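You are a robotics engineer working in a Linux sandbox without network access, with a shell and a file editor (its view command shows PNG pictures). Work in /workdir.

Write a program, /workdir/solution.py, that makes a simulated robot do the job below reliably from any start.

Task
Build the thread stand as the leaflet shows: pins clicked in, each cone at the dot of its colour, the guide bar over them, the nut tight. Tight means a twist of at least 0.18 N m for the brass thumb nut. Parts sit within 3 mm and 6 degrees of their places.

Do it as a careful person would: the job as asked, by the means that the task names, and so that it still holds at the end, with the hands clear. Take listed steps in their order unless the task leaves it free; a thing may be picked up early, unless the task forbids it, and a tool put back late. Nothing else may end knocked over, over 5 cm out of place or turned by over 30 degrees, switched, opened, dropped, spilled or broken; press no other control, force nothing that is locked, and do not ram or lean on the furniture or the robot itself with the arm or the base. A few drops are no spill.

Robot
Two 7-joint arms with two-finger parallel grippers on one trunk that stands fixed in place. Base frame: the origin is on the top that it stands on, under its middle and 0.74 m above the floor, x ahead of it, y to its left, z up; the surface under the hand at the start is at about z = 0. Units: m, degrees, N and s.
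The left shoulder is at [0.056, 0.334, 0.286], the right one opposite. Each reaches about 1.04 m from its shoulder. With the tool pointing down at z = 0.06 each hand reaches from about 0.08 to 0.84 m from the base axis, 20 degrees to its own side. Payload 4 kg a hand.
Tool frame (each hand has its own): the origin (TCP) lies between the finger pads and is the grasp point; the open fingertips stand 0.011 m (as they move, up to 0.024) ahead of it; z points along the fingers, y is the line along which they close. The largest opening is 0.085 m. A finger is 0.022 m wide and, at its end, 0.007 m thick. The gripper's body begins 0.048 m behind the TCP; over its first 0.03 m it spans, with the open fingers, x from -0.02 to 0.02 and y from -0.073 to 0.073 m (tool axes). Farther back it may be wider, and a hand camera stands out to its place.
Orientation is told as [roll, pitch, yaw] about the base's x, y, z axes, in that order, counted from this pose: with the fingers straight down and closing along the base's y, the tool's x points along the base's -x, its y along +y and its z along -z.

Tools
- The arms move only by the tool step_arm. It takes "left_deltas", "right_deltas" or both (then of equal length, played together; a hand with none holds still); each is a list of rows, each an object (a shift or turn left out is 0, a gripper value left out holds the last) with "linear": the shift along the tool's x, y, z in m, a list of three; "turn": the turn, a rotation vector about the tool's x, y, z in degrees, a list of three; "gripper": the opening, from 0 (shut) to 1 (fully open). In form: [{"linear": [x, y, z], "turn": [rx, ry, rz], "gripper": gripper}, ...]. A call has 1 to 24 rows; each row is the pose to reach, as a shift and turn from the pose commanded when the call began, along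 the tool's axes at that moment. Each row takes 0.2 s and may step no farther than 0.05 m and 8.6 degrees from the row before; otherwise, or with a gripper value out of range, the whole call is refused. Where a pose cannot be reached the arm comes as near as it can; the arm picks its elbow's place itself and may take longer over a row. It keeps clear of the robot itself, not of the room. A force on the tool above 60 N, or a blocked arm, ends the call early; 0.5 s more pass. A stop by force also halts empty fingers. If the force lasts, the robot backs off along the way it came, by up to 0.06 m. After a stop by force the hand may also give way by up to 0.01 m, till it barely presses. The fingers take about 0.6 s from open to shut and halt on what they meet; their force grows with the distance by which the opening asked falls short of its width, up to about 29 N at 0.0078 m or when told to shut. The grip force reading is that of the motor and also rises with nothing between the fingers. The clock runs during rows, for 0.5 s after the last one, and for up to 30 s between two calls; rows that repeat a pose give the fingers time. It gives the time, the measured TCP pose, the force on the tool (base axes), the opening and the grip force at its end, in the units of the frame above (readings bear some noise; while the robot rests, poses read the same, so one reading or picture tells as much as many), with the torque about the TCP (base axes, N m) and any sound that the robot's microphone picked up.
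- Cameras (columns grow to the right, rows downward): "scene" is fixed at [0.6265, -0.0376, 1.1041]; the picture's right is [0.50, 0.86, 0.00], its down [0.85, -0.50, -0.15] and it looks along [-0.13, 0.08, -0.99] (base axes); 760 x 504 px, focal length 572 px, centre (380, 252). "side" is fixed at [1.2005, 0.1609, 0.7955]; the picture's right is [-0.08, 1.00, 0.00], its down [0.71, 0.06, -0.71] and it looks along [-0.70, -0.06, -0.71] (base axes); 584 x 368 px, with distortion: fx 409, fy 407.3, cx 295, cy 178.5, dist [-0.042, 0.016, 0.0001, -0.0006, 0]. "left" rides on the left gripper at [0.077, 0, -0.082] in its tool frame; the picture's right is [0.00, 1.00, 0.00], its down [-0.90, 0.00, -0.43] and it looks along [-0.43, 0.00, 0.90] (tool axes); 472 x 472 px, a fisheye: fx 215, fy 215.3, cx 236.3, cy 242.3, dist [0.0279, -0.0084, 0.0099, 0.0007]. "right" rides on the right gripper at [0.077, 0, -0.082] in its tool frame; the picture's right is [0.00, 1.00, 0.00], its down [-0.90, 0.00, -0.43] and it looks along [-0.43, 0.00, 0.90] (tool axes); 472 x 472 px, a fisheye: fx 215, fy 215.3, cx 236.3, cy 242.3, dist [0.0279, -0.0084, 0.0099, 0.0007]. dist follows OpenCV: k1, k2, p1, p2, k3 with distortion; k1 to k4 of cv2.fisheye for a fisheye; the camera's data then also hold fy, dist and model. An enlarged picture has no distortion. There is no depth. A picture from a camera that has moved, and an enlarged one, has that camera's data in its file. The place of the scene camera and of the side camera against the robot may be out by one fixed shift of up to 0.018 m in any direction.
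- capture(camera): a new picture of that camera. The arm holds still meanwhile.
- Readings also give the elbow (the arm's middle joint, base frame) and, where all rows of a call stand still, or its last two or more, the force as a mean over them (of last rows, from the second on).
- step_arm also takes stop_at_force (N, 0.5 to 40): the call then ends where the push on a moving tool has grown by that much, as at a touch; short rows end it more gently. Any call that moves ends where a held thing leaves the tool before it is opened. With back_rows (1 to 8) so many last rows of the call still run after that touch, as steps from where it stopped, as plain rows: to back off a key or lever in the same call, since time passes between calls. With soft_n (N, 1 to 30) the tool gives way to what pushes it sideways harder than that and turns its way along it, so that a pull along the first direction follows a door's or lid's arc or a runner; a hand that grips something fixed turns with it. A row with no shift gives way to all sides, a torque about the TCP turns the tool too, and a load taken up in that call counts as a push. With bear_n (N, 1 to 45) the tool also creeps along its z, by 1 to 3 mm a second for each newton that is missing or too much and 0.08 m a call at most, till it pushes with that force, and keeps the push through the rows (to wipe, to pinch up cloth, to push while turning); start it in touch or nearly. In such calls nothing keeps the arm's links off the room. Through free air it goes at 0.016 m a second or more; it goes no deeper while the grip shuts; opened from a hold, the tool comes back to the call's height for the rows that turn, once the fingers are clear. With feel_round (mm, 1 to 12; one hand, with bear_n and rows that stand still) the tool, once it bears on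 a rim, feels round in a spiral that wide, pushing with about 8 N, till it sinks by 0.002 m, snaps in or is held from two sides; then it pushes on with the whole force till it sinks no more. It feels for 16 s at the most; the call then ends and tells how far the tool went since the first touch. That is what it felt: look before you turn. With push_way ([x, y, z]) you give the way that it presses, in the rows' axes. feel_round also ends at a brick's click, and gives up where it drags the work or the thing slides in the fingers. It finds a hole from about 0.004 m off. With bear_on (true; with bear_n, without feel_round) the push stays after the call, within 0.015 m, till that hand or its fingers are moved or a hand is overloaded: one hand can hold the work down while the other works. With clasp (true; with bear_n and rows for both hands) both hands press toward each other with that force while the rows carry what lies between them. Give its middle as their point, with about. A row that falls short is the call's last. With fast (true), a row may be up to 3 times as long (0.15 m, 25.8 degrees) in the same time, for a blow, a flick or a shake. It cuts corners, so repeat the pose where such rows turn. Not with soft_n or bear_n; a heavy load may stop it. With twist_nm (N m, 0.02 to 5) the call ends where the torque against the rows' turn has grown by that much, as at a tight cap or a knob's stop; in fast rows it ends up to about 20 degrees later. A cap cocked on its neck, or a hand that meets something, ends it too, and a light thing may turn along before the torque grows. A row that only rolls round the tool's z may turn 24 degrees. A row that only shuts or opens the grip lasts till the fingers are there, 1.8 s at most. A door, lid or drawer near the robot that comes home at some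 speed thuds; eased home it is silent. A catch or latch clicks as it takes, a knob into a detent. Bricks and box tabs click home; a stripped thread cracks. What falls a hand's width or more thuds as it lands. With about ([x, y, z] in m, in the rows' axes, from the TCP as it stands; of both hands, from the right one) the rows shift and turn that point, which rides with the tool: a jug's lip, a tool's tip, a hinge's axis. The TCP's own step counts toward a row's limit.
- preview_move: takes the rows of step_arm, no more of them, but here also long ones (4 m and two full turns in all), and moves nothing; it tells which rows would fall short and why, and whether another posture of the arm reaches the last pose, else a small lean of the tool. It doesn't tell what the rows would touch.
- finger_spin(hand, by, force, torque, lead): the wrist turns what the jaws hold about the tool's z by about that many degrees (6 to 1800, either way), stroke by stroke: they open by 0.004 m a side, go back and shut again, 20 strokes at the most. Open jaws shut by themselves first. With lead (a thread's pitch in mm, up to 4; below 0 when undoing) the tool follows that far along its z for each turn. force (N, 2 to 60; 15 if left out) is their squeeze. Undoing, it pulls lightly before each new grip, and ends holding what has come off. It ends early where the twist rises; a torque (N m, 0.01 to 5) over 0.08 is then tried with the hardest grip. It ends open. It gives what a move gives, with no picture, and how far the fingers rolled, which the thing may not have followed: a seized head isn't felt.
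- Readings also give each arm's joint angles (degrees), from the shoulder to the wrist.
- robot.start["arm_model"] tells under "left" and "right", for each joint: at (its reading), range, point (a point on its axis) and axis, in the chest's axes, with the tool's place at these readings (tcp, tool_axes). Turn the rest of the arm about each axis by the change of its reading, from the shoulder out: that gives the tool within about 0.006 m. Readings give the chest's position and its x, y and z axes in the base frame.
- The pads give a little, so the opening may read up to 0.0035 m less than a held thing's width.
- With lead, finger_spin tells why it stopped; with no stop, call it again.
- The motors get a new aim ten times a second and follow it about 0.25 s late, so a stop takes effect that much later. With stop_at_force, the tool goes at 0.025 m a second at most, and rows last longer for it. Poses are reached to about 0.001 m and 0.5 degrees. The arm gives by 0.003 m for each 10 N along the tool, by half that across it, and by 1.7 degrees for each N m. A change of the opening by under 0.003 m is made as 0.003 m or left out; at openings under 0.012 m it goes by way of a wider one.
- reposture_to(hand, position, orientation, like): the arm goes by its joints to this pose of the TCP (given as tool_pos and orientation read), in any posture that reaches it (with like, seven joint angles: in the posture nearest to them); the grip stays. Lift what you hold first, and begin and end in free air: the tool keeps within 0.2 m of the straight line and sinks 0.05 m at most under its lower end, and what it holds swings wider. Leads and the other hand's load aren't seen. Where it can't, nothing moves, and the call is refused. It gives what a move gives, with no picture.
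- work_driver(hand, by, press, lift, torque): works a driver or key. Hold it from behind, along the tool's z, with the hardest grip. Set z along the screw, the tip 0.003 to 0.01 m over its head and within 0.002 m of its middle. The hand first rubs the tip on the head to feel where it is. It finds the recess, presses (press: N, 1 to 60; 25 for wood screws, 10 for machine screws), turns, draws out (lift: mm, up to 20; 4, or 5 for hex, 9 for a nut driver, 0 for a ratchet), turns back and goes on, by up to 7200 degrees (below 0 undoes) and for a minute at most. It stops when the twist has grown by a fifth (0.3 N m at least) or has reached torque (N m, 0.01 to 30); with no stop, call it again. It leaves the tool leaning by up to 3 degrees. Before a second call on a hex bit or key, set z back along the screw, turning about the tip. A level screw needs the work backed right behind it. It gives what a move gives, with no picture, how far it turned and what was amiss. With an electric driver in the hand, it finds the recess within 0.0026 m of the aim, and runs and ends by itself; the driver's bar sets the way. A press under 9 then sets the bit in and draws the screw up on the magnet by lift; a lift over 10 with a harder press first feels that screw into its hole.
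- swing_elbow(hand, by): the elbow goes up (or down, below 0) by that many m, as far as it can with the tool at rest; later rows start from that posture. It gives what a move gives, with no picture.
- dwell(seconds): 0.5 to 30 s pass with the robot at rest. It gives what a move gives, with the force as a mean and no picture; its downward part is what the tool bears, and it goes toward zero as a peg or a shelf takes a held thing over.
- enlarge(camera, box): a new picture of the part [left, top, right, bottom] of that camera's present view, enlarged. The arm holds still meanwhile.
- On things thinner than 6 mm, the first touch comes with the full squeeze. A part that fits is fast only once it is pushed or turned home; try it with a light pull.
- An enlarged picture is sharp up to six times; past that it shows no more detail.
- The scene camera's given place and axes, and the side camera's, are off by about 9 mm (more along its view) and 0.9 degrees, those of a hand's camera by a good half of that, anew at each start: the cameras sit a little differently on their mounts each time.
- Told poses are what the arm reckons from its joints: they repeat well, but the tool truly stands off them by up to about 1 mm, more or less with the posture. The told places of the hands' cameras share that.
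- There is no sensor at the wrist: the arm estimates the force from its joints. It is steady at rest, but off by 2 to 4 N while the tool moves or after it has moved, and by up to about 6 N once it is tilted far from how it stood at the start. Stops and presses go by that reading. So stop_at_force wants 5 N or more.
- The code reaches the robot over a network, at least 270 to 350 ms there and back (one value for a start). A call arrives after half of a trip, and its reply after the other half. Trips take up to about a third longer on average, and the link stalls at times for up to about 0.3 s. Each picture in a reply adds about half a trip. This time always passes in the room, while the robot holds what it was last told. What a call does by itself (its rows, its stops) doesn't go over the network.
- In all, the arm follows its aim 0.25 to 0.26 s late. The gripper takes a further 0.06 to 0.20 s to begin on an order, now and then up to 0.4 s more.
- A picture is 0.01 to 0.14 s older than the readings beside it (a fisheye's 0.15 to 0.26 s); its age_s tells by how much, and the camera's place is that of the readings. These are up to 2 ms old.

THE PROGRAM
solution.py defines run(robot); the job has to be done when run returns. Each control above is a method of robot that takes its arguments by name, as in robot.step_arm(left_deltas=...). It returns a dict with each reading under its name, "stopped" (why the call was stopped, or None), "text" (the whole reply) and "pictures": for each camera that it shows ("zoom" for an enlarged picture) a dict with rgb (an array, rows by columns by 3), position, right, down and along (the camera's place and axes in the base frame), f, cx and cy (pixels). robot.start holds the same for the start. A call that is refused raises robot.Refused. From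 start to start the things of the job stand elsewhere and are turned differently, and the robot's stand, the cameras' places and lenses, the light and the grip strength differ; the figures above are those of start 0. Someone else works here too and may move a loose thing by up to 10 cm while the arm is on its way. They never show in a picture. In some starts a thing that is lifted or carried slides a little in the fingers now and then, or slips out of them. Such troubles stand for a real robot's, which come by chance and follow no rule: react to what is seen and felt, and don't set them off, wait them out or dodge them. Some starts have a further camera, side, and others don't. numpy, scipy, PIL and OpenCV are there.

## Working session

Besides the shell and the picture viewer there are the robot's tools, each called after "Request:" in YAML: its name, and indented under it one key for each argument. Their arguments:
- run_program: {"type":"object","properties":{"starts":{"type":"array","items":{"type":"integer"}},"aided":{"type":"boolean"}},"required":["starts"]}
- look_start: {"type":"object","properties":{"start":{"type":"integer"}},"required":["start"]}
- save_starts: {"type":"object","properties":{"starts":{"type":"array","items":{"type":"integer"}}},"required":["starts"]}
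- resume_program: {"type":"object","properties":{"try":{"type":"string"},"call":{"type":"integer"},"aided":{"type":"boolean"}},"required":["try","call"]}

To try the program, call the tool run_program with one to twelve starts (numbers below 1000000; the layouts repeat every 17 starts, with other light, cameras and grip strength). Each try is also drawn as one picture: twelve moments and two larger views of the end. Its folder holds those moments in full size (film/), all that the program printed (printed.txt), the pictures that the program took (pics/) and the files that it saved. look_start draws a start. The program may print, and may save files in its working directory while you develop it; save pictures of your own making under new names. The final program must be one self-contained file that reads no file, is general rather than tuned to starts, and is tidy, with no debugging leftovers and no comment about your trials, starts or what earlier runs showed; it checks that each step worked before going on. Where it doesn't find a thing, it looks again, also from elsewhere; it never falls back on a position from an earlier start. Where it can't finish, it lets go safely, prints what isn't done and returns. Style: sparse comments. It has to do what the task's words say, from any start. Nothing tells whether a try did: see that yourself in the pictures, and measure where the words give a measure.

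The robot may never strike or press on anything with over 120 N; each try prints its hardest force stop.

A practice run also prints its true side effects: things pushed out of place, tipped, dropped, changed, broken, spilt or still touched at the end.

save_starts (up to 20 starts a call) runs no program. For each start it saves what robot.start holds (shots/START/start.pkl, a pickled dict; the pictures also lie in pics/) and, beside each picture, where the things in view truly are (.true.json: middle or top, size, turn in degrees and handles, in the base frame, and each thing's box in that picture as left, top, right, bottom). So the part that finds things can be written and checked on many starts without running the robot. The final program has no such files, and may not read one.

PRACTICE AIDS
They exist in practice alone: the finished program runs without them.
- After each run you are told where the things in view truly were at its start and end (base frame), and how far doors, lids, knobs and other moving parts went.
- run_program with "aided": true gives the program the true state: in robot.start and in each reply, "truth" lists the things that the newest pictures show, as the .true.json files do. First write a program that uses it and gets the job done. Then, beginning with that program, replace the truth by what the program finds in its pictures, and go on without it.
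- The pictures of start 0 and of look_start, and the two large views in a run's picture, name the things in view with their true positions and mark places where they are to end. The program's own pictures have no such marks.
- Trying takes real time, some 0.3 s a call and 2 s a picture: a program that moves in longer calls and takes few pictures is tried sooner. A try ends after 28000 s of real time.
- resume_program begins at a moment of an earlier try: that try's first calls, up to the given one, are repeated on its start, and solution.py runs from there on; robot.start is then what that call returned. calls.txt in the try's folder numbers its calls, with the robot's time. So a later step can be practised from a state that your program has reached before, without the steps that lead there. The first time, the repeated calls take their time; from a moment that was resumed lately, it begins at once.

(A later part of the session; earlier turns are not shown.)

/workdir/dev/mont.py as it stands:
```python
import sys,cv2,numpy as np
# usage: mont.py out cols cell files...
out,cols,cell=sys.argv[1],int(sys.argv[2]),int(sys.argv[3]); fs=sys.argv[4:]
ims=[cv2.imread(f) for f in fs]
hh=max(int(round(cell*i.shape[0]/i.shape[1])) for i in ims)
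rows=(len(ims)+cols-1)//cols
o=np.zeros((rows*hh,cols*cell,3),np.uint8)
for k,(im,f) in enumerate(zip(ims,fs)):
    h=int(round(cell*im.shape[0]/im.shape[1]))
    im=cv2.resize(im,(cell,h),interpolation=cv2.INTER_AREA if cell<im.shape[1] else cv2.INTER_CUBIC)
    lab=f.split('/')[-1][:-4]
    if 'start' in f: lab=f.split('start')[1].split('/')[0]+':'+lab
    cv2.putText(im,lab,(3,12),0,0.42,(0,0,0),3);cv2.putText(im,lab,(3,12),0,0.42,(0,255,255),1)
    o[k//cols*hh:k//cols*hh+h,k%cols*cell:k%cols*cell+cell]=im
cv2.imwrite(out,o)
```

View /workdir/runs/053_start120/film.png

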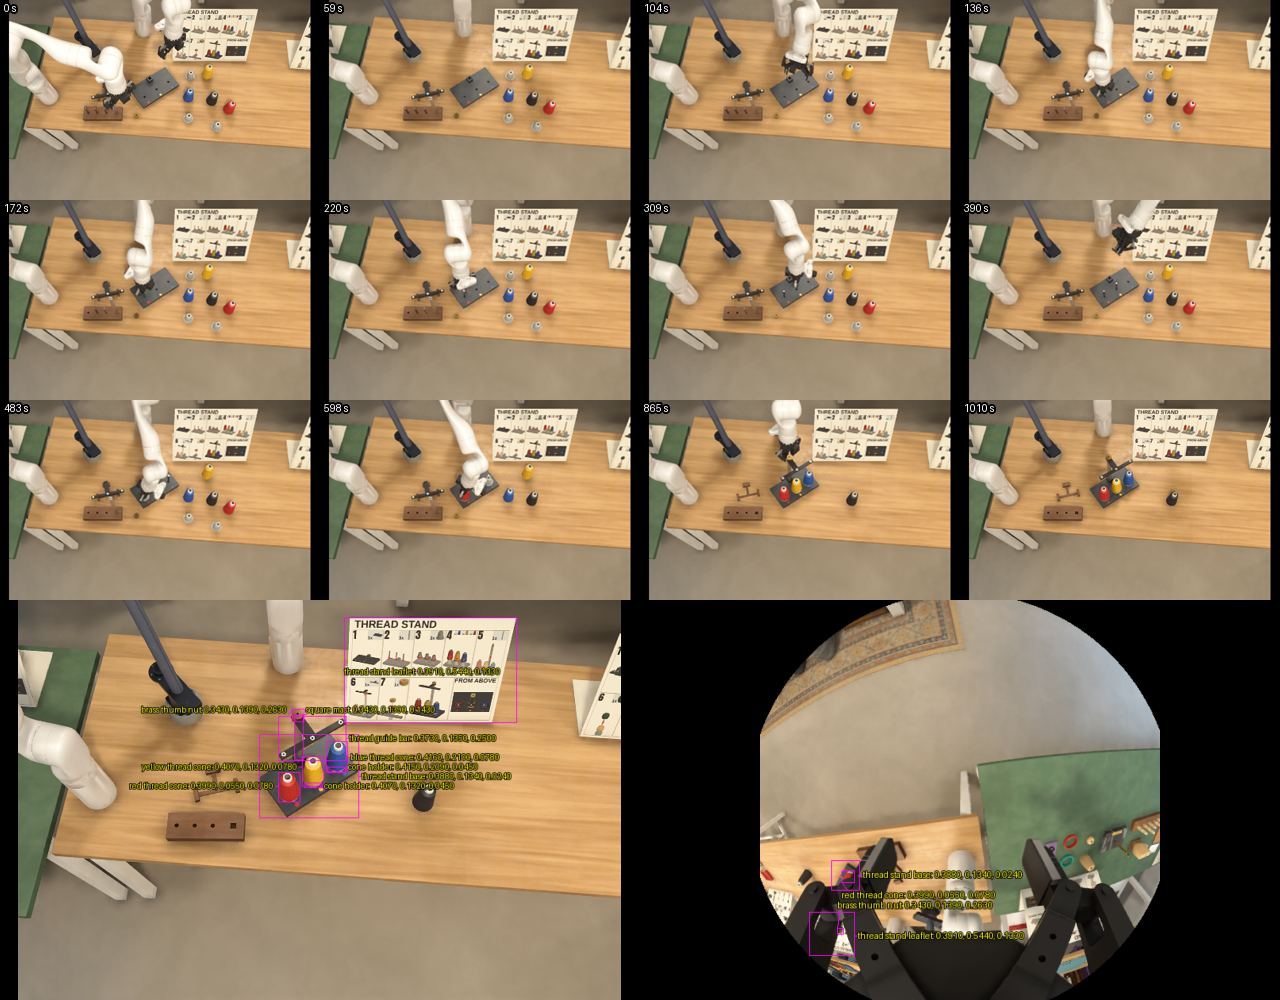

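View /workdir/runs/053_start124/film.png

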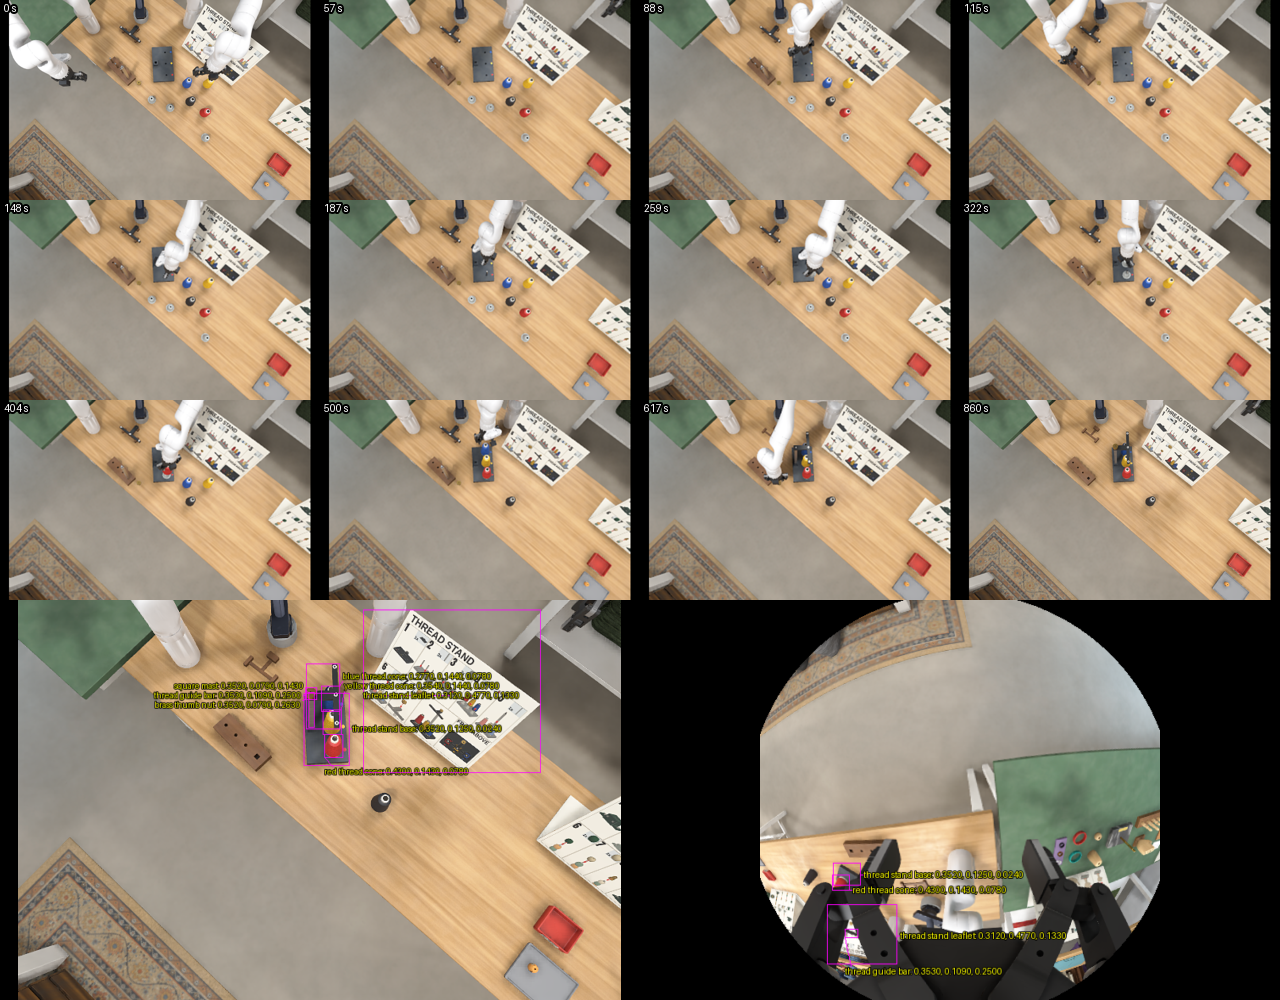

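```bash
cd /workdir && ls runs/053_start120/pics | grep png | sed -n 15,50p | tr '\n' ' '; ls runs/053_start120; sed -n 1,420p src/f_job.py
```

```text
038_zoom.png 043_zoom.png 044_zoom.png 048_zoom.png 054_zoom.png 055_zoom.png 062_zoom.png 071_zoom.png 085_zoom.png 089_zoom.png 092_zoom.png 095_zoom.png 100_zoom.png 103_zoom.png 108_zoom.png 111_zoom.png 116_zoom.png 119_zoom.png 123_zoom.png 124_zoom.png 129_zoom.png 130_zoom.png 137_zoom.png 143_zoom.png 149_zoom.png 150_zoom.png 153_zoom.png 161_zoom.png 162_zoom.png 169_zoom.png 175_zoom.png 179_zoom.png 180_zoom.png 183_zoom.png 192_zoom.png 197_zoom.png calls.txt
film
film.png
pics
printed.txt
solution.py


class Way:
    """How a part is handled, in mm: where the TCP holds it, its width there, how deep it enters, and where
    along it the pads take it when it lies on its side. Holds come in groups that differ by a spin only."""

    def __init__(self, part, grip, width, entry, sides=(), spins=(range(0, 360, 20),)):
        self.part, self.grip, self.width, self.entry = part, np.array(grip) * MM, width * MM, entry * MM
        self.opening = self.width + 22 * MM
        self.standing = [(1.2 * abs(lean), [self.top_hold(spin, lean) for spin in group])
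                         for lean in (0, -12, 12, -25, 25, -35, 35) for group in spins]
        self.lying = [(8 * rank + abs(lean - 65), [self.side_hold(z * MM, spin, sign * lean)])
                      for rank, z in enumerate(sides) for lean in range(45, 140, 10)
                      for spin, sign in ((180, 1), (0, -1))]
        self.lying += [(cost, [OVER * hold]) for cost, (hold,) in self.lying if part is NUT]
        self.handy = self.side_hold(sides[0] * MM, 180, 55) if sides else None

    def corners(self, hold):
        return hold([[x, 0, fingertip(self.width)] for x in (-11 * MM, 11 * MM)])

    def top_hold(self, spin, lean):
        """The pads stay above the part's foot."""
        hold = tool_pose(self.grip, spin, lean)
        return hold * Pose([0, 0, min(0, self.corners(hold)[:, 2].min() - 1.7 * MM) / math.cos(math.radians(lean))])

    def side_hold(self, z, spin, lean):
        """The pads reach a little beyond the part's axis."""
        hold = tool_pose([0, 0, 0], spin, lean)
        hold = hold.moved([0.35 * self.width, 0, z] - max(self.corners(hold), key=lambda corner: corner[0]))
        return hold.raised(max(0, 1.7 * MM - self.corners(hold)[:, 2].min()))

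    def holds(self, lying):
        """Groups of holds, each with its cost, in which only the pads touch the part."""
        balls = hand_balls(self.width + 10 * MM)
        room = balls[:, 3] + 4 * MM * (balls[:, 2] < -0.04)
        return [(cost, group) for cost, group in (self.lying if lying else self.standing)
                if (self.part.distance(group[0](balls[:, :3])) > room).all()]


WAYS = {way.part: way for way in (
    Way(PIN, (0, 0, 68), 10, 14, (65, 48)),
    Way(HOLDER, (0, 0, 38), 36, 76, (36, 24)),
    Way(CONE, (0, 0, 80), 46, 70.5, (74, 55, 36)),
    Way(MAST, (0, 0, 208), 14, 28, (125, 165, 85), (range(0, 360, 90),)),
    Way(BAR, (0, -8, 22), 24, 20, (), ((90,), (270,))),
    Way(NUT, (0, 0, 26), 27.6, 10, (12,)))}
PLAY = {PIN: 3, MAST: 1.4}  # degrees by which it can lean in its seat
HOVER = 0.08
STEM = np.array([(0, 12, 10), (0, -72, 10)]) * MM
PECKS = [np.zeros(2)] * 3 + [sign * np.array(peck) * MM for peck in
                             ((1, 0), (0, 1), (1.8, 0), (3.2, 0), (0, 2), (4.6, 0)) for sign in (1, -1)]
TIGHT = 0.18


class Step:
    """A part and its seat on a host; the offset is in the host's frame."""

    def __init__(self, base, thing, host, offset, colour=None):
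        self.thing, self.host, self.offset, self.base, self.colour = thing, host, np.array(offset), base, colour
        self.way = WAYS[thing.part]
        self.origin = Thing(thing.part, thing.local, thing.parent)
        self.rejected, self.fumbles = [], 0

    @property
    def seat(self):
        return upright(self.host.pose(self.offset), self.base.pose.yaw)

    @property
    def mouth(self):
        return upright(self.host.pose(self.offset + UP * self.way.entry), self.base.pose.yaw)

    @property
    def nests(self):
        """Where the part may have dropped into place: its seat, or the hole that it came from."""
        seat = Thing(self.thing.part, self.base.pose.inv() * self.seat, self.base)
        return [seat, self.origin] if self.origin.parent else [seat]

    @property
    def seated(self):
        return self.thing.parent is self.base

    def squared(self, pose):
        """The yaw nearest to a pose's in which the part fits its seat."""
        period = self.thing.part.period
        return pose.yaw - wrap(pose.yaw - self.seat.yaw, period) if period else pose.yaw

    def __str__(self):
        return f"{self.colour} cone" if self.colour else self.thing.part.name


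class Job:
    def __init__(self, robot):
        self.cell = Cell(robot)
        self.arm = self.cell.arms[0]
        self.steps, self.done = [], []

    @property
    def clicked(self):
        return "snap" in self.cell.heard

    def favour(self, arm):
        return 25 * arm.calibrated + 10 * (arm is self.arm)

    def seatings(self, arm, step, hold):
        """The tool's poses with the part in its seat, and their merits."""
        poses = [step.seat * upright([0, 0, 0], spin) * hold for spin in range(0, 360, step.thing.part.period or 20)]
        merits = arm.merits(poses, step.way.opening, step.way.entry + 0.045, [step.thing])
        return poses, merits - 999 * (step.thing.part is NUT and hold.tilt < 172)

    def landings(self, arm, step, hold, tilt=0):
        """The tool's poses with the part on a free spot of the table, and their merits.
        A part is laid down only so that it can be taken again and stood up."""
        places, room = self.cell.free_places(step.thing, tilt)
        merits = np.where(room > 0.015, 400 * np.minimum(room, 0.06), -999)
        for grasp in [hold] + [step.way.handy] * bool(tilt):
            merits += arm.merits([place * grasp for place in places], step.way.opening, HOVER, [step.thing])
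        return [place * hold for place in places], merits

    def takings(self, step):
        """The ways to take a part, each with its merit; a lying pin or an upended nut is the same when spun."""
        thing = step.thing
        spin = 30 if thing.pose.upended else 180 if thing.part is PIN and thing.pose.lying else 360
        poses = [thing.pose.spun(turn, thing.middle) for turn in range(0, 360, spin)]
        for arm, pose, (cost, holds) in itertools.product(self.cell.arms, poses, step.way.holds(thing.pose.lying)):
            merits = arm.merits([pose * hold for hold in holds], step.way.opening, HOVER, [thing])
            if merits.max() > 0:
                yield merits.max() - cost + self.favour(arm), arm, pose, holds[merits.argmax()]

    def plan(self, step):
        """The arm and its pose on the part that suit both the taking and the setting, if there are any."""
        thing = step.thing
        for radius in (0, 0.04, 0.09):
            self.cell.clearing = thing.middle[:2], radius
            options = list(self.takings(step))
            for setting in (self.seatings, *(partial(self.landings, tilt=tilt) for tilt in thing.part.tilts)):
                merits = [take + setting(arm, step, hold)[1].max() for take, arm, _, hold in options]
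                if max(merits, default=0) > 0:
                    _, arm, pose, hold = options[np.argmax(merits)]
                    thing.put(pose, thing.parent)
                    return arm, hold
        return None, None

    def shoves(self, thing, way):
        """Strokes of the shut fingers that push a part this way to where it has more room, each with its merit."""
        points, lengths = thing.points, np.arange(0, 0.165, 0.01)
        room = self.cell.room(thing, points + way * lengths[:, None, None]).min(1)
        unhindered = np.minimum.accumulate(room) > min(room[0], 0) - 2 * MM
        gains = unhindered * (np.minimum(room, 0.025) - room[0] - 0.03 * lengths)
        if gains.max() <= 0:
            return
        worth = 1000 * gains.max() + 40 * abs(way @ thing.pose.R[:, 2])
        tail = thing.middle + way * ((points - thing.middle) @ way).min()
        tail[2] = points[:, 2].min() + 3.5 * MM + fingertip(0)
        sides = [*itertools.product((0, 180), range(-9, 10, 3)), *itertools.product((90, 270), range(-12, 13, 3))]
        for arm, (spin, aside), lead in itertools.product(self.cell.arms, sides, (0.02, 0.04)):
            start = tool_pose(tail - way * lead + np.cross(UP, way) * aside * MM, heading(way) + spin)
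            stroke = [start.moved(way * along) for along in np.linspace(0, lengths[gains.argmax()] + lead - 0.01, 7)]
            merit = min(*arm.merits([start], 0, HOVER), *arm.merits(stroke, 0, HOVER, [thing]))
            if merit > 0:
                yield merit + worth + self.favour(arm) - abs(aside) / 10, arm, start, stroke[-1]

    def shove(self, thing):
        """Pushes a part that is hemmed in, along its length where that will do."""
        ways = [rot(UP, heading(thing.pose.R[:, 2]) + turn)[:, 0] for turn in range(0, 360, 15)]
        options = [stroke for way in ways if thing.parent is None for stroke in self.shoves(thing, way)]
        if not options:
            thing.put(thing.pose, lost=True)
            raise Trouble(f"the {thing} is out of reach")
        _, arm, start, end = max(options, key=lambda option: option[0])
        self.ready(arm)
        arm.travel(start.raised(HOVER), 0)
        if arm.creep(start, 4 * MM, 7):
            arm.creep(end, 3 * MM)
            arm.slide(arm.commanded.toward(start, 0.1))
        thing.put(thing.pose.moved((arm.pose.p - start.p) * [1, 1, 0]), lost=True)
        self.withdraw()

    def ready(self, arm):
        self.cell.make_way(arm)
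        self.arm = arm
        arm.unwind()
        if not arm.calibrated:
            self.cell.calibrate(arm)

    def choose_cone(self, step):
        loose = [cone for cone in self.cell.all(CONE) if cone.parent is None and cone not in step.rejected]
        if not loose:
            step.rejected = []
            raise Trouble(f"no {step} is to be seen")
        step.thing = max(loose, key=lambda cone: (cone.colour == step.colour, cone is step.thing))

    def sight(self, thing):
        """Finds the thing from above it; False if it had to be sought elsewhere."""
        arm, cell, block = self.arm, self.cell, thing.parent
        found = cell.refind(arm, block or thing, 0.78 if block else 0)
        if block:
            poses = leanings(thing.part, upright(thing.pose.p, block.pose.yaw))
            view = arm.look(thing.points, 0.08 * thing.part.top + 0.005)
            fit = view.best_of(thing.part, poses, [2 * MM, 2 * MM, 0.5 * MM, 1, 1, 1], cell.others(thing), 3)
            if fit.good(0.6, 0.2):
                thing.put(fit.pose, block)
                return True
            if found:
                thing.put(thing.pose, lost=True)
                raise Trouble(f"the {thing} is not in the block")
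        if not found:
            arm.shunned.append(arm.pose)
            cell.seek(block or thing)
        return found

    def hover(self, step):
        """Takes the open hand over the part and finds it there; gives the hold."""
        for _ in range(7):
            if step.colour:
                self.choose_cone(step)
            thing = step.thing
            if thing.lost:
                self.cell.seek(thing)
            arm, hold = self.plan(step)
            if not arm:
                self.shove(thing)
                continue
            self.ready(arm)
            expected = thing.pose
            arm.travel((expected * hold).raised(HOVER), step.way.opening)
            if self.sight(thing):
                if thing.colour != step.colour:
                    step.rejected.append(thing)
                elif apart(thing.part, expected, thing.pose) < 0.015:
                    return hold
        raise Trouble(f"the {step} could not be made out")

    def fetch(self, step):
        hold = self.hover(step)
        arm, thing, way = self.arm, step.thing, step.way
        lying, grasp = thing.pose.lying, thing.pose * hold
        arm.reach(grasp.moved((UP if lying else thing.pose.R[:, 2]) * (HOVER - 0.015)))
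        if not arm.creep(grasp, 5 * MM):
            raise Trouble(f"the hand met something on its way down to the {thing}")
        if not lying:
            slack = [MM, MM, 0.4 * MM, 0.5, 0.5, 1]
            fit = arm.look(thing.points).fit(thing.part, thing.pose, slack, 2 * MM, self.cell.others(thing))
            if not fit.good(0.3, 0.1):
                raise Trouble(f"the {thing} is not between the fingers")
            if fit.good(0.5, 0.1):
                thing.put(fit.pose, thing.parent)
        arm.grip(0)
        if abs(arm.opening + MM - way.width) > max(5 * MM, lying * way.width / 4):
            raise Trouble(f"the fingers did not close on the {thing}")
        thing.put(thing.pose, arm)
        thing.local.p[1] -= thing.local(way.grip * [1, 1, 0.5])[1]
        if lying:
            thing.local = hold.inv()
        arm.held, arm.width = thing, arm.opening
        self.lift()
        if lying:
            self.gauge()

    def lift(self):
        """Draws the held part straight up until it is clear."""
        arm = self.arm
        poses = [arm.commanded.raised(rise) for rise in np.arange(0.03, 0.125, 0.01)]
        clear = [pose for pose in poses if min(t.distance((pose * arm.held.local)(arm.held.part.balls[:, :3])).min()
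                                               for t in self.cell.others(arm.held)) > 0.008]
        if not arm.slide((clear or poses)[0], 0.01):
            raise Trouble(f"the {arm.held} was not lifted")

    def gauge(self):
        """Measures how the part sits in the hand; gives how far it has slid or swung."""
        arm, thing = self.arm, self.arm.held
        points = thing.pose(STEM) if thing.part is BAR else thing.points
        view = arm.look(np.vstack([points, points - thing.pose.R[:, 2] * min(0.03, thing.part.top / 2)]), 0.015)
        slack = [MM, MM, MM, 1.5, 1.5, 1 if thing.part.period else 0]
        fit = plain = view.fit(thing.part, view.tool * thing.local, slack, 2 * MM)
        pads = Pose([0, 0, 0.015], rot((0, 1, 0), math.degrees(math.atan2(-thing.local.R[0, 2], -thing.local.R[2, 2]))))
        before, after, ends = view.tool * pads, pads.inv() * thing.local, np.outer([0, thing.part.top], UP)

        def merit(fit):
            """Edges in the room can pass for a pin's ends, so any move but a slide downward needs strong proof."""
            odd = np.linalg.norm(np.maximum(plain.pose.inv()(fit.pose(ends)) - ends, [-1, -1, 0]), axis=1).max()
            doubt = min(0.3, 30 * odd) * (thing.part is PIN and plain.support > 0.5)
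            return fit.support + 0.08 if fit is plain else (fit.support - doubt) * (fit.seen > 0.2)

        for aside, sway, swing, step, turn in ((0, 0, 21, MM, 1.5), (0, 0, 66, 2 * MM, 3), (3 * MM, 18, 21, 3 * MM, 3)):
            moves = scatter(Pose(-0.015 * UP), [6 * MM, aside, 27 * MM, sway, swing, 0], [step] * 3 + [turn] * 3)
            poses = [fit.pose] + [before * move.inv() * after for move in moves]
            fit = max(fit, view.best_of(thing.part, poses, slack), key=merit)
            if fit.good(0.65, 0.2):
                break
        if not fit.good(0.5, 0.2):
            raise Trouble(f"the {thing} can't be made out in the hand")
        was, thing.local = thing.local, view.tool.inv() * fit.pose
        return apart(thing.part, was, thing.local)

    def put_down(self, step):
        """Stands the held part on a free spot of the table, or else lays it there."""
        arm, thing = self.arm, self.arm.held
        for _ in range(3):
            for tilt in thing.part.tilts:
                poses, merits = self.landings(arm, step, thing.local.inv(), tilt)
                if merits.max() > 0:
                    break
            else:
                raise Trouble(f"there is no room to put the {thing} down")
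            place = poses[merits.argmax()] * thing.local
            arm.travel(poses[merits.argmax()].raised(0.045))
            with suppress(Trouble):
                if self.gauge() < 0.02:
                    break
        self.set_free(place.raised(-2 * MM) * thing.local.inv())

    def set_free(self, goal):
        """Lowers the held part until it touches, and lets go."""
        arm, thing = self.arm, self.arm.held
        for rise, step, force in ((0.03, 5 * MM, 8), (8 * MM, 4 * MM, 8), (0, MM, 6)):
            if not arm.creep(goal.raised(rise), step, force):
                break
        thing.put(thing.pose)
        arm.held = None
        arm.grip(WAYS[thing.part].opening)
        self.withdraw()

    def vantage(self, step):
        """A pose beside the seat from which the camera sees it."""
        arm, thing, cell = self.arm, step.thing, self.cell
        goals, merits = self.seatings(arm, step, thing.local.inv())
        marks = np.vstack([cell.base.pose(BASE.edges[::5, :3]), step.mouth(circle(0, 0, 1, 6)[::3, :3])])
        weights = np.r_[BASE.edges[::5, 7] / BASE.edges[::5, 7].sum(), np.full(10, 0.1)]
        fixed = [other for other in cell.others(thing) if other is not cell.base]
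        options = []
        for i in np.argsort(-merits)[:8]:
            back, side = rot(UP, split(goals[i])[0])[:, :2].T
            size = min(thing.part.radius, 0.03) + 0.008
            for shift in (back * size, side * (size + 0.01), -side * (size + 0.01), -back * 0.08):
                pose = goals[i].moved(step.mouth.p - step.seat.p + shift).raised(0.04)
                if merits[i] > 0 and arm.margin(pose) > 3 and arm.clearance([pose])[0] > 0.008:
                    blocking = fixed + [Thing(thing.part, pose * thing.local)]
                    seen = arm.preview(pose).free(marks, cell.base, blocking) @ weights
                    options.append((merits[i] + 25 * seen - 100 * np.linalg.norm(shift), pose))
        if not options:
            raise Trouble(f"the seat of the {thing} is out of reach")
        return max(options, key=lambda option: option[0])[1]

    def fit_base(self):
        cell, base = self.cell, self.cell.base
        view = self.arm.look(base.pose(BASE_MARKS), 0.03)
        return view.fit(BASE, base.pose, [3 * MM, 3 * MM, 0.7 * MM, 0, 0, 1], 3 * MM, cell.others(base))

    def survey_base(self):
        """Measures the base from where the hand is; False if it is missing from its place."""
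        fit = self.fit_base()
        if fit.seen > 0.2 and fit.support < 0.7 and self.cell.refind(self.arm, self.cell.base):
            fit = self.fit_base()
        if fit.good(0.6, 0.1):
            self.cell.base.put(fit.pose)
        return fit.seen < 0.2 or fit.support >= 0.6

    def survey_host(self, step):
        """Measures how the pin or mast that takes the part leans."""
        arm, cell, base, host = self.arm, self.cell, self.cell.base, step.host
        if host is not base:
            part = STUD if step.thing.part is NUT else host.part
            view = arm.look(step.mouth([[0, 0, 0], [0, 0, -0.02]]), 0.015)
            poses = leanings(host.part, host.pose, PLAY[host.part])
            fit = view.best_of(part, poses, [0.1 * MM, 0.1 * MM, 0, 0.5, 0.5, 0], cell.others(host), 3)
            if fit.good(0.55, 0.15):
                host.put(fit.pose, base)

    def bring(self, step):
        """Carries the part to beside its seat and measures both."""
        for _ in range(5):
            expected = step.mouth.p
            self.arm.travel(self.vantage(step))
            slid = self.gauge()
            if not self.survey_base():
                self.cell.seek(self.cell.base)
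            elif np.linalg.norm(step.mouth.p - expected) < 0.01 and slid < 0.015:
                return self.survey_host(step)
        raise Trouble("the base could not be made out")

    def line_up(self, step):
        """Takes the part to just over its seat; gives the tool's pose with the part at the mouth."""
        arm, thing = self.arm, step.thing
        goal = upright(step.mouth.p, step.squared(thing.pose)) * thing.local.inv()
        if arm.pose.gap(goal)[0] > 0.02:
            arm.reach(goal.raised(max(0.018, arm.pose.p[2] - goal.p[2] - 0.01)))
        if not arm.creep(goal.raised(8 * MM), 5 * MM):
            raise Trouble(f"the {thing} met something over its seat")
        return goal

    def enter(self, step):
        """Lowers the part until it is in its seat, trying round about where it meets the rim."""
        arm, thing = self.arm, step.thing

        def depth():
            return step.mouth.p[2] - thing.pose.p[2]

        goal, bite = self.line_up(step), (4 if thing.part is PIN else 2.3) * MM
        for count, peck in enumerate(PECKS):
            if count == 2:
                arm.reach(arm.commanded.raised(0.01))
                self.gauge()
                goal = self.line_up(step)
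            pose = goal.moved(rot(UP, split(goal)[0]) @ [*peck, 0])
            if arm.creep(pose.raised(3 * MM), 3 * MM, 9):
                arm.creep(pose.raised(-bite - 2.2 * MM), 1.3 * MM, 9)
            if depth() > bite:
                break
            arm.slide(arm.commanded.raised(4 * MM))
        else:
            raise Trouble(f"the {thing} did not go in")
        if thing.part is NUT:
            return
        short = 5.5 * MM if thing.part is PIN else 2 * MM
        for attempt in range(3):
            arm.creep(arm.commanded.moved(step.seat.p - step.mouth.p + UP * (depth() - 1.5 * MM)), 4 * MM)
            if depth() < step.way.entry - short and (attempt or thing.part is BAR) and not self.clicked:
                arm.bear(10, 3, feel_round=3)
            if depth() > step.way.entry - short or self.clicked:
                return
```

```bash
cd /workdir && sed -n 420,700p src/f_job.py
```

```text
                return
        raise Trouble(f"the {thing} jammed")

    def seat_part(self, step):
        """Takes the part to its seat, starts it there and lets go."""
        for regrasps in (2, 1, 0):
            if not self.arm.held:
                self.fetch(step)
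            if not regrasps or self.seatings(self.arm, step, step.thing.local.inv())[1].max() > 0:
                break
            self.put_down(step)
        arm, thing = self.arm, step.thing
        self.cell.heard = ""
        self.bring(step)
        self.enter(step)
        if not self.clicked:
            fit = self.fit_base()
            if fit.seen > 0.2 and fit.support < 0.3:
                raise Trouble("the base has moved")
        for sway in (0, MM):
            if thing.part is PIN and not self.clicked:
                arm.bear(18, sway=sway)
        place = step.seat.p
        if thing.part is PIN:
            arm.slide(arm.commanded.moved((place - thing.pose(step.way.grip)) * [1, 1, 0]))
        if thing.part is NUT:
            arm.act("finger_spin", by=900, lead=1.0, torque=0.25)
            place[2] = thing.pose.p[2]
        thing.put(upright(place, step.squared(thing.pose)), self.cell.base)
        arm.held = None
        arm.grip(step.way.opening)
        self.withdraw()

    def withdraw(self):
        arm = self.arm
        rises = [rise for rise in (HOVER, 0.06, 0.045) if arm.margin(arm.pose.raised(rise)) > 2]
        arm.reach(arm.pose.raised((rises or [0.03])[0]))

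    def click(self, step):
        """Presses a pin on its top with the shut fingers until it clicks."""
        arm, top = self.arm, step.thing.pose([0, 0, PIN.top])
        poses = [tool_pose(top, spin, lean) * Pose([0, 0, -fingertip(0)])
                 for lean in (0, -12, 12, -25, 25) for spin in range(0, 360, 20)]
        costs = [2 * abs(split(pose)[1]) + pose.gap(arm.pose)[1] / 20 for pose in poses]
        pose = poses[np.argmax(arm.merits(poses, 0, 0.03, [step.thing]) - costs)]
        arm.travel(pose.raised(0.025), 0)
        arm.creep(pose.raised(-9 * MM), 2 * MM, 8)
        if abs(arm.pose.p[2] - pose.p[2]) > 7 * MM:
            raise Trouble("the pin is not in its hole")
        for force, sway in ((28, 0), (28, 2 * MM), (38, 2 * MM), (45, 3 * MM)):
            if not self.clicked:
                arm.bear(force, sway=sway)
        arm.reach(pose.raised(0.03))
        arm.grip(step.way.opening)
        arm.reach(pose.raised(0.05))
        self.inspect(step)
        if not self.clicked:
            raise Trouble("the pin does not click in")

    def over_nut(self, step, height):
        """The tool's pose for the nut at a height over its seat, with room for the wrist to turn."""
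        bearing = self.arm.bearing(step.seat.p)
        yaw = bearing + np.clip((split(self.arm.pose)[0] - bearing) % 360, 60, 320)
        return tool_pose(step.seat.p + step.way.grip + UP * height, yaw)

    def twist(self, step):
        """Turns the snug nut a little farther; gives the twist that it held."""
        arm = self.arm
        arm.grip(step.way.opening)
        arm.reach(self.over_nut(step, 0))
        arm.grip(0)
        if abs(arm.opening - step.way.width) > 0.005:
            raise Trouble("the nut is not on the stud")
        arm.play([arm.commanded * upright([0, 0, 0], turn) for turn in (1, 2, 3, 4, 5, 6, 6)])
        loaded = arm.reading("ft_torque")[2]
        arm.grip(step.way.opening)
        return loaded - arm.reading("ft_torque")[2]

    def run_down(self, step):
        """Spins the nut until the twist rises."""
        arm = self.arm
        for _ in range(5):
            if arm.act("finger_spin", by=900, lead=1.0, torque=0.25)["stopped"]:
                return
            height = max(arm.pose.p[2] - step.way.grip[2] - step.seat.p[2], 1.5 * MM)
            arm.reach(tool_pose(step.seat.raised(height)(step.way.grip), split(arm.pose)[0]))
        raise Trouble("the nut does not run down")

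    def tighten(self, step):
        """The twist reads roughly, so it has to be far over the mark once, or over it several times."""
        arm, twists = self.arm, []
        pose = self.over_nut(step, max(step.thing.pose.p[2] - step.seat.p[2], 1.5 * MM))
        arm.travel(pose.raised(0.04), step.way.opening)
        if not arm.creep(pose, 5 * MM):
            raise Trouble("the hand met something on its way down to the nut")
        for _ in range(25):
            if not twists or twists[-1] < 0.4 * TIGHT:
                self.run_down(step)
            twists.append(self.twist(step))
            if twists[-1] >= 1.5 * TIGHT or sum(twist > 1.1 * TIGHT for twist in twists) >= 5:
                break
        else:
            raise Trouble("the nut does not get tight")
        step.thing.put(step.seat, self.cell.base)
        self.withdraw()
        self.inspect(step)
        if step.thing.pose.p[2] - step.seat.p[2] > 3 * MM:
            raise Trouble("the nut is stuck above the bar")

    def nudge(self, way, place, direction, beyond):
        """Pushes the nut with one pad until it stands so far beyond a place, and eases off."""
        arm = self.arm
        poses = [tool_pose(place + way.grip, heading(direction) + turn) for turn in (90, 270)]
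        pose = max(poses, key=lambda pose: min(arm.margin(pose), 25) - pose.gap(arm.pose)[1] / 30)
        arm.travel(pose.raised(0.04), way.opening)
        arm.reach(pose, 0.01)
        room = (arm.opening - way.width) / 2
        arm.slide(pose.moved(direction * (room + beyond)), MM)
        arm.slide(pose.moved(direction * (room - 2 * MM)), 0.3 * MM)
        arm.reach(pose)

    def straighten(self, bar, nut):
        """The bar's weight tips the mast in its socket; rocking it back moves its foot so that it stands upright."""
        for allowed in np.linspace(1.75, 3, 6) * MM:
            self.survey_base()
            self.inspect(bar)
            true = self.cell.base.pose * Pose(SOCKET + UP * (SHOULDER - WAYS[MAST].entry))
            aside, back, _ = true.inv()(bar.thing.pose(BAR.middle / 2)) - BAR.middle / 2
            if math.hypot(aside, back) < allowed:
                return
            if allowed >= 3 * MM:
                raise Trouble("the mast still leans")
            with suppress(Trouble):
                if abs(aside) > max(1.8 * MM, abs(back)):
                    place = bar.thing.pose([0, 0, BAR.top])[:2] - true.R[:2, 0] * aside
                    self.nudge(nut.way, np.r_[place, nut.seat.p[2]], -np.sign(aside) * true.R[:, 0], 0)
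                else:
                    self.nudge(nut.way, true([0, 0, BAR.top]), true.R[:, 1], 3.7 * MM)
            self.withdraw()

    def seen_in_seat(self, step):
        thing = step.thing
        view = self.arm.look(thing.points, 0.02)
        if thing.part is BAR:
            poses = scatter(thing.pose, [3 * MM, 3 * MM, 0, 3, 0, 6], [MM, MM, MM, 1.5, 1, 0.75])
            slack = [MM, MM, MM, 2, 2, 1]
        elif thing.part is NUT:
            poses, slack = shiftings(thing.pose, 3, 6), [MM, MM, MM, 1, 1, 0]
        elif thing.part in PLAY:
            poses, slack = leanings(thing.part, step.seat, PLAY[thing.part]), [0.2 * MM, 0.2 * MM, 0, 0.5, 0.5, 0.5]
        else:
            poses, slack = shiftings(thing.pose, 0, 6), [0.3 * MM, 0.3 * MM, 2 * MM, 0.5, 0.5, 0.5]
        fit = view.best_of(thing.part, poses, slack, self.cell.others(thing), 3)
        if not fit.good(0.55, 0.2) or abs(fit.pose.p[2] - step.seat.p[2]) > (12 if thing.part is NUT else 6) * MM:
            return False
        if thing.part not in (HOLDER, CONE):
            thing.put(fit.pose, self.cell.base)
        return True

    def inspect(self, step):
        """Checks by pictures, from several sides if need be, that the part is in its seat."""
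        arm, cell, thing = self.arm, self.cell, step.thing
        for attempt in range(3):
            if attempt and cell.overlook(thing.pose([0, 0, thing.part.top]), 0.24, [arm]) and not self.survey_base():
                cell.seek(cell.base)
            elif self.seen_in_seat(step):
                return
        thing.put(thing.pose, lost=True)
        raise Trouble(f"the {thing} is not in its seat")

    def fit_part(self, step):
        thing = step.thing
        if thing.lost:
            self.cell.seek(thing, step.nests)
        if thing.part is PIN and step.seated and not self.clicked:
            thing.put(thing.pose)
        if not step.seated:
            self.seat_part(step)
        self.inspect(step)
        if thing.part is PIN and not self.clicked:
            self.click(step)
        if thing.part is NUT:
            self.tighten(step)

    def recover(self, step):
        """Gets the hand clear; a part that will not go in is put down to be taken afresh."""
        arm = self.arm
        arm.shunned.append(arm.pose)
        if not arm.held:
            arm.grip(max(arm.opening, step.way.opening))
        if arm.pose.p[2] < 0.4:
            self.withdraw()
        if arm.held:
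            step.fumbles += 1
            if step.fumbles % 2 == 0:
                self.put_down(step)

    def mount(self, step):
        self.cell.mirages, self.cell.heard = [], ""
        for arm in self.cell.arms:
            arm.shunned = []
        if step.colour:
            self.choose_cone(step)
        for attempt in range(12):
            try:
                if attempt:
                    self.recover(step)
                return self.fit_part(step)
            except Trouble as trouble:
                print(f"Trouble with the {step}: {trouble}.")
        raise Trouble(f"the {step} could not be fitted")

    def find_kit(self):
        """The cameras agree only after calibration, which needs the places of the base and the tall mast."""
        cell = self.cell
        for views in (cell.scene_views(), cell.hand_views(), cell.hand_views(SWEEP[::-1])):
            cell.things = []
            cell.survey(views)
            if cell.all(BASE) and cell.all(BLOCK):
                break
        else:
            raise Trouble("the base or the pin block can't be found")
        for arm in cell.arms * 2:
            with suppress(Trouble):
                self.ready(arm)
                break
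        if cell.lacking:
            cell.survey(itertools.chain(cell.hand_views(), cell.scene_views(), cell.hand_views(SWEEP[::-1])))
        missing = [part.name for part in cell.lacking if len(cell.all(part)) < len(HOLES)]
        if missing:
            raise Trouble("not found: " + ", ".join(missing))
        cell.rest = cell.all(BAR)[0].middle

    def prepare(self):
        """Finds the kit, reads the dots and lists the steps in the leaflet's order."""
        cell = self.cell
        cell.lift_hands()
        self.find_kit()
        readings = [dots for dots in cell.dot_votes if len(set(dots) - {"black"}) == len(DOTS)]
        if not readings:
            raise Trouble("the dots on the base can't be read")
        base, pins, mast = cell.base, cell.all(PIN), cell.all(MAST)[0]
        dots = max(readings, key=readings.count)
        step = partial(Step, base)
        self.steps = [
            *(step(pin, base, hole - UP * WAYS[PIN].entry) for pin, hole in zip(pins, HOLES)),
            *(step(holder, pin, UP * WAYS[PIN].entry) for holder, pin in zip(cell.all(HOLDER), pins)),
            *(step(cone, base, hole + UP * 5.5 * MM, dot) for cone, dot, hole in zip(cell.all(CONE), dots, HOLES)),
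            step(mast, base, SOCKET - UP * WAYS[MAST].entry),
            step(cell.all(BAR)[0], mast, UP * SHOULDER),
            step(cell.all(NUT)[0], mast, UP * (SHOULDER + BAR.top))]

    def build(self):
        if not self.steps:
            self.prepare()
        while self.steps:
            self.mount(self.steps[0])
            self.done.append(self.steps.pop(0))
        self.straighten(*self.done[-2:])

    def leave(self):
        """Puts down what is held and takes the hands clear."""
        arm = self.arm
        with suppress(Trouble):
            if arm.held:
                self.put_down(self.steps[0])
        with suppress(Trouble):
            if arm.held:
                self.set_free(arm.pose.raised(-arm.held.points[:, 2].min()))
            arm.grip(max(arm.opening, 0.05))
        for arm in self.cell.arms:
            with suppress(Trouble):
                arm.park()


def run(robot):
    job = Job(robot)
    try:
        job.build()
    except Exception as trouble:
        print(f"Not finished: {trouble}.")
```

```bash
cd /workdir && P=runs/053_start120/pics && python dev/mont.py tmp/m120.png 5 300 $P/043_zoom.png $P/044_zoom.png $P/048_zoom.png $P/054_zoom.png $P/055_zoom.png $P/062_zoom.png $P/071_zoom.png $P/085_zoom.png $P/089_zoom.png $P/092_zoom.png $P/095_zoom.png $P/100_zoom.png $P/103_zoom.png $P/108_zoom.png $P/111_zoom.png $P/116_zoom.png $P/119_zoom.png $P/123_zoom.png $P/124_zoom.png $P/129_zoom.png; ls $P | grep png | tr '\n' ' ' | cut -c1-1500
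```

```text
000_left.png 000_right.png 000_scene.png 000_side.png 006_zoom.png 007_zoom.png 009_zoom.png 015_zoom.png 018_zoom.png 020_zoom.png 025_zoom.png 030_zoom.png 033_zoom.png 035_zoom.png 038_zoom.png 043_zoom.png 044_zoom.png 048_zoom.png 054_zoom.png 055_zoom.png 062_zoom.png 071_zoom.png 085_zoom.png 089_zoom.png 092_zoom.png 095_zoom.png 100_zoom.png 103_zoom.png 108_zoom.png 111_zoom.png 116_zoom.png 119_zoom.png 123_zoom.png 124_zoom.png 129_zoom.png 130_zoom.png 137_zoom.png 143_zoom.png 149_zoom.png 150_zoom.png 153_zoom.png 161_zoom.png 162_zoom.png 169_zoom.png 175_zoom.png 179_zoom.png 180_zoom.png 183_zoom.png 192_zoom.png 197_zoom.png 202_zoom.png 212_zoom.png 213_zoom.png 224_zoom.png 235_zoom.png 242_zoom.png 251_zoom.png 255_zoom.png 259_zoom.png 260_zoom.png 261_zoom.png 267_zoom.png 271_zoom.png 274_zoom.png 277_zoom.png 284_zoom.png 285_zoom.png 286_zoom.png 292_zoom.png 295_zoom.png 297_zoom.png 301_zoom.png 305_zoom.png 306_zoom.png 307_zoom.png 313_zoom.png 316_zoom.png 319_zoom.png 322_zoom.png 327_zoom.png 328_zoom.png 335_zoom.png 338_zoom.png 340_zoom.png 343_zoom.png 348_zoom.png 349_zoom.png 356_zoom.png 359_zoom.png 362_zoom.png 365_zoom.png 370_zoom.png 371_zoom.png 377_zoom.png 380_zoom.png 382_zoom.png 383_zoom.png 386_zoom.png 392_zoom.png 393_zoom.png 399_zoom.png 402_zoom.png 405_zoom.png 408_zoom.png 414_zoom.png 415_zoom.png 416_zoom.png 422_zoom.png 426_zoom.png 431_zoom.png 434_zoom.png 440_zoom.png 441_zoom.png 442_zoom.png 447_zoom.png 452
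```

View /workdir/tmp/m120.png

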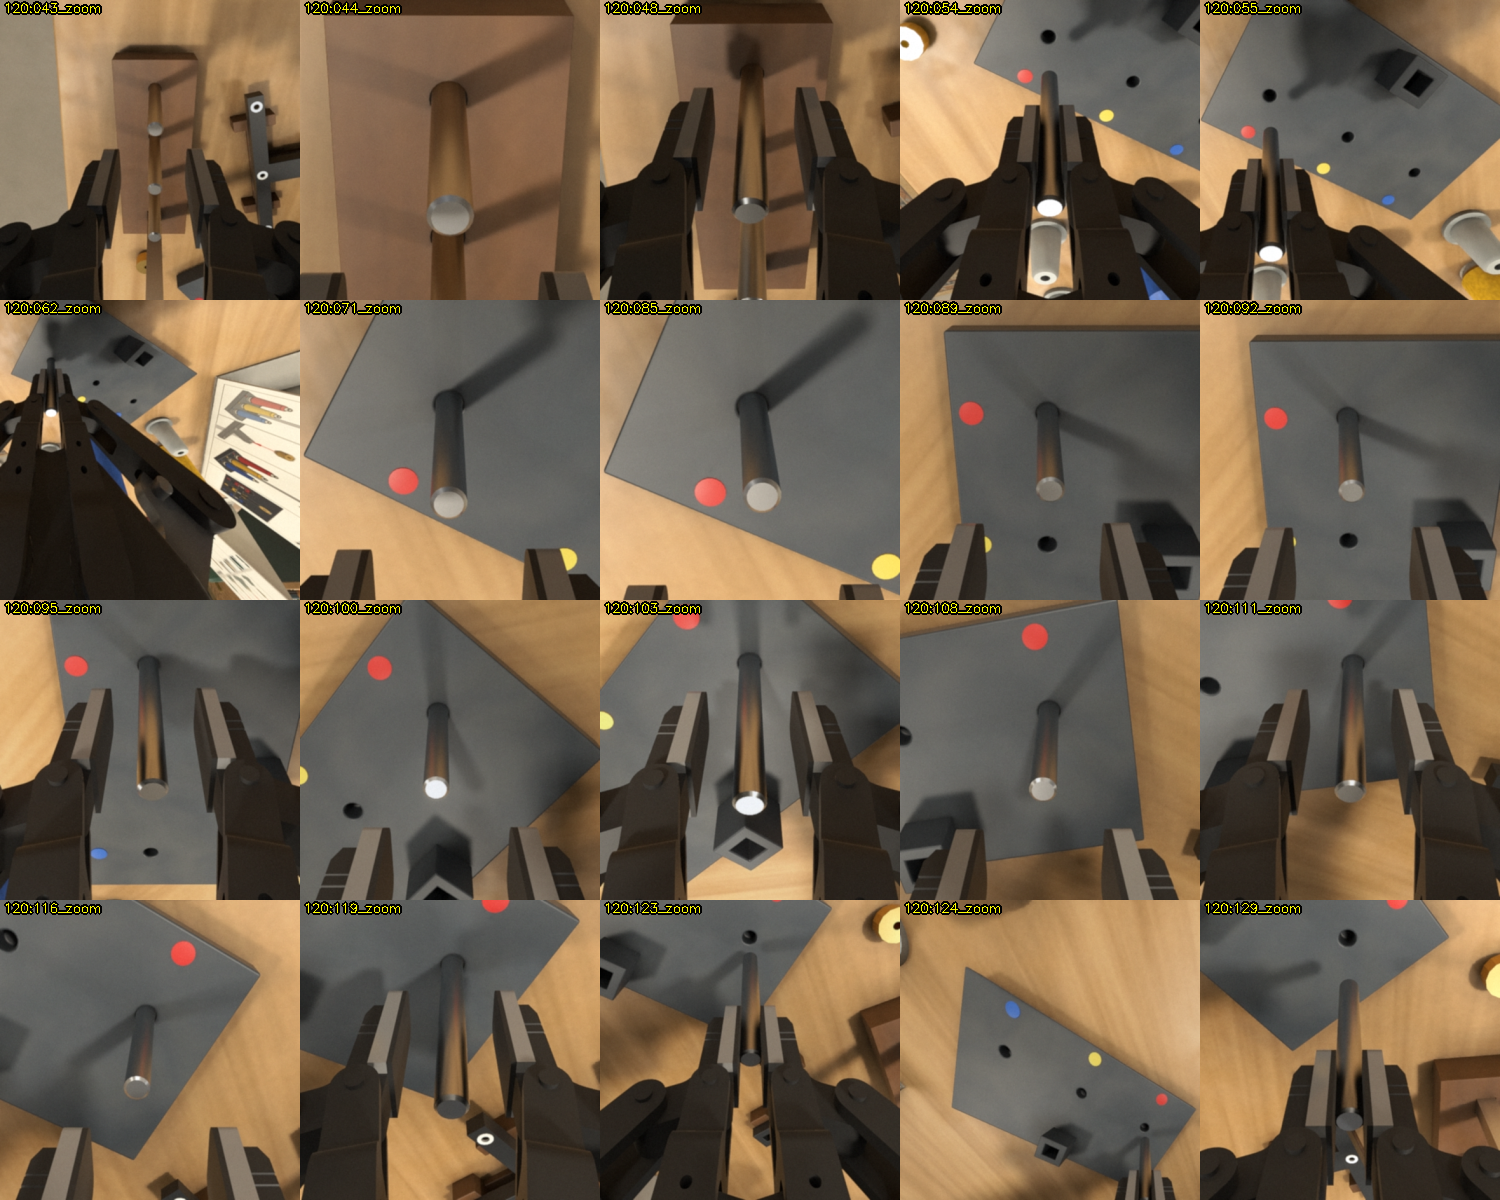

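```bash
cd /workdir && cat tmp/g1.py | head -70; ls runs/053_start124/film; cat dev/st.py | head -60
```

```text
exec(open('/workdir/dev/st.py').read())
k = [int(l.split()[0]) for l in open('/workdir/runs/046_start82/log.txt') if '== mount yellow' in l][0]
job = state('046_start82', k); mount = job.cell.arms[0].mount
os.chdir('/workdir/tmp/wd'); DEPTH[0] = 1
def calib(run, nums, mid, yaw):
    base = upright([*mid, 0], yaw) * Pose([0, -0.0193, 0]); sights = []
    for n in nums:
        v = View(load(f'/workdir/runs/{run}/pics/{n:03d}_zoom.png'))
        f = v.best_of(BASE, scatter(base, [12*MM, 12*MM, 8*MM, 0, 0, 1], [1.5*MM, 1.5*MM, 4*MM, 1, 1, 1]), [0.01]*3 + [2]*3)
        f = v.fit(BASE, f.pose, [0.01]*3 + [2]*3, 1.5*MM)
        if f.support > 0.65: sights.append((v, v.project(f.pose(BASE_MARKS))))
    def misses(x):
        marks = upright(x[6:9], math.degrees(x[9]))(BASE_MARKS); slips = x[10:].reshape(-1, 6)
        rows = [(lens(view.picture, view.told.nudged(x[:6] + slip).inv()(marks)) - pixels).ravel() / 0.1 for (view, pixels), slip in zip(sights, slips)]
        return np.concatenate([*rows, (slips / ([0.2 * MM] * 3 + [0.0005] * 3)).ravel(), x[:6] / 0.01, [x[8] / MM]])
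    x = least_squares(misses, np.r_[np.zeros(6), base.p, math.radians(base.yaw), np.zeros(6 * len(sights))], x_scale=1e-3).x
    print(len(sights), 'corr', x[:3] / MM, np.degrees(x[3:6]), 'base', x[6:9] / MM, math.degrees(x[9]))
    return x[:6], upright(x[6:9], math.degrees(x[9]))
def hview(run, n, corr, opening):
    p = load(f'/workdir/runs/{run}/pics/{n:03d}_zoom.png'); tool = picture_pose(p) * mount.inv()
    balls = hand_balls(opening); balls = balls[balls[:, 2] > -0.08]; balls[:, :3] = tool(balls[:, :3])
    v = View(p, corr, balls); v.tool = tool
    return v
def desc(local):
    ax = local.R[:, 2]; s = -(local.p @ ax)
    return f"foot {(local.p / MM).round(1)} swing {math.degrees(math.atan2(-ax[0], -ax[2])):.1f} side {math.degrees(math.asin(ax[1])):.1f} tcp at z {s / MM:.1f} off {((local.p + ax * s) / MM).round(1)}"
00_0s.png
01_57s.png
02_88s.png
03_115s.png
04_148s.png
05_187s.png
06_259s.png
07_322s.png
08_404s.png
09_500s.png
10_617s.png
11_860s.png
# offline: exec this, then job = state('026_start6', 42)
import os, sys, pickle
_cwd = os.getcwd(); os.makedirs('/workdir/tmp/wd', exist_ok=True); os.chdir('/workdir/tmp/wd')
import glob
for _f in sorted(glob.glob('/workdir/src/[a-z]_*.py')) + ['/workdir/dev/debug.py']: exec(open(_f).read())
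os.chdir(_cwd)
class _R:
    class Refused(Exception): pass
def state(run, call): return load_state(f'/workdir/runs/{run}/state{call:04d}.pkl', _R())
def plot(cell, extra=(), name='/workdir/tmp/plot.png'):
    im = np.full((900, 1000, 3), 255, np.uint8); P = lambda p: (int((0.6 - p[1]) * 900), int((0.95 - p[0]) * 900))
    g = np.array([[x, y, 0] for x in np.arange(0, 0.95, 0.005) for y in np.arange(-0.5, 0.6, 0.005)])
    for p in g[cell.beyond(g) < 0]: cv2.circle(im, P(p), 2, (225, 235, 225), -1)
    for t in cell.things:
        for p in t.points: cv2.circle(im, P(p), 1, (0, 0, 255) if t.pose.lying else (0, 0, 0), -1)
    for p in extra: cv2.circle(im, P(p), 2, (255, 0, 0), -1)
    cv2.imwrite(name, im)
import re
def load(f):
    d=json.load(open(f[:-4]+'.json')); d['rgb']=cv2.imread(f)[...,::-1].copy(); return d
_d=open('/workdir/dev/data.py').read(); exec(_d[_d.index('def run_views'):])
def states(run): return sorted(int(f[-8:-4]) for f in glob.glob(f'/workdir/runs/{run}/state*.pkl'))
def spied(part_name):
    pass
```

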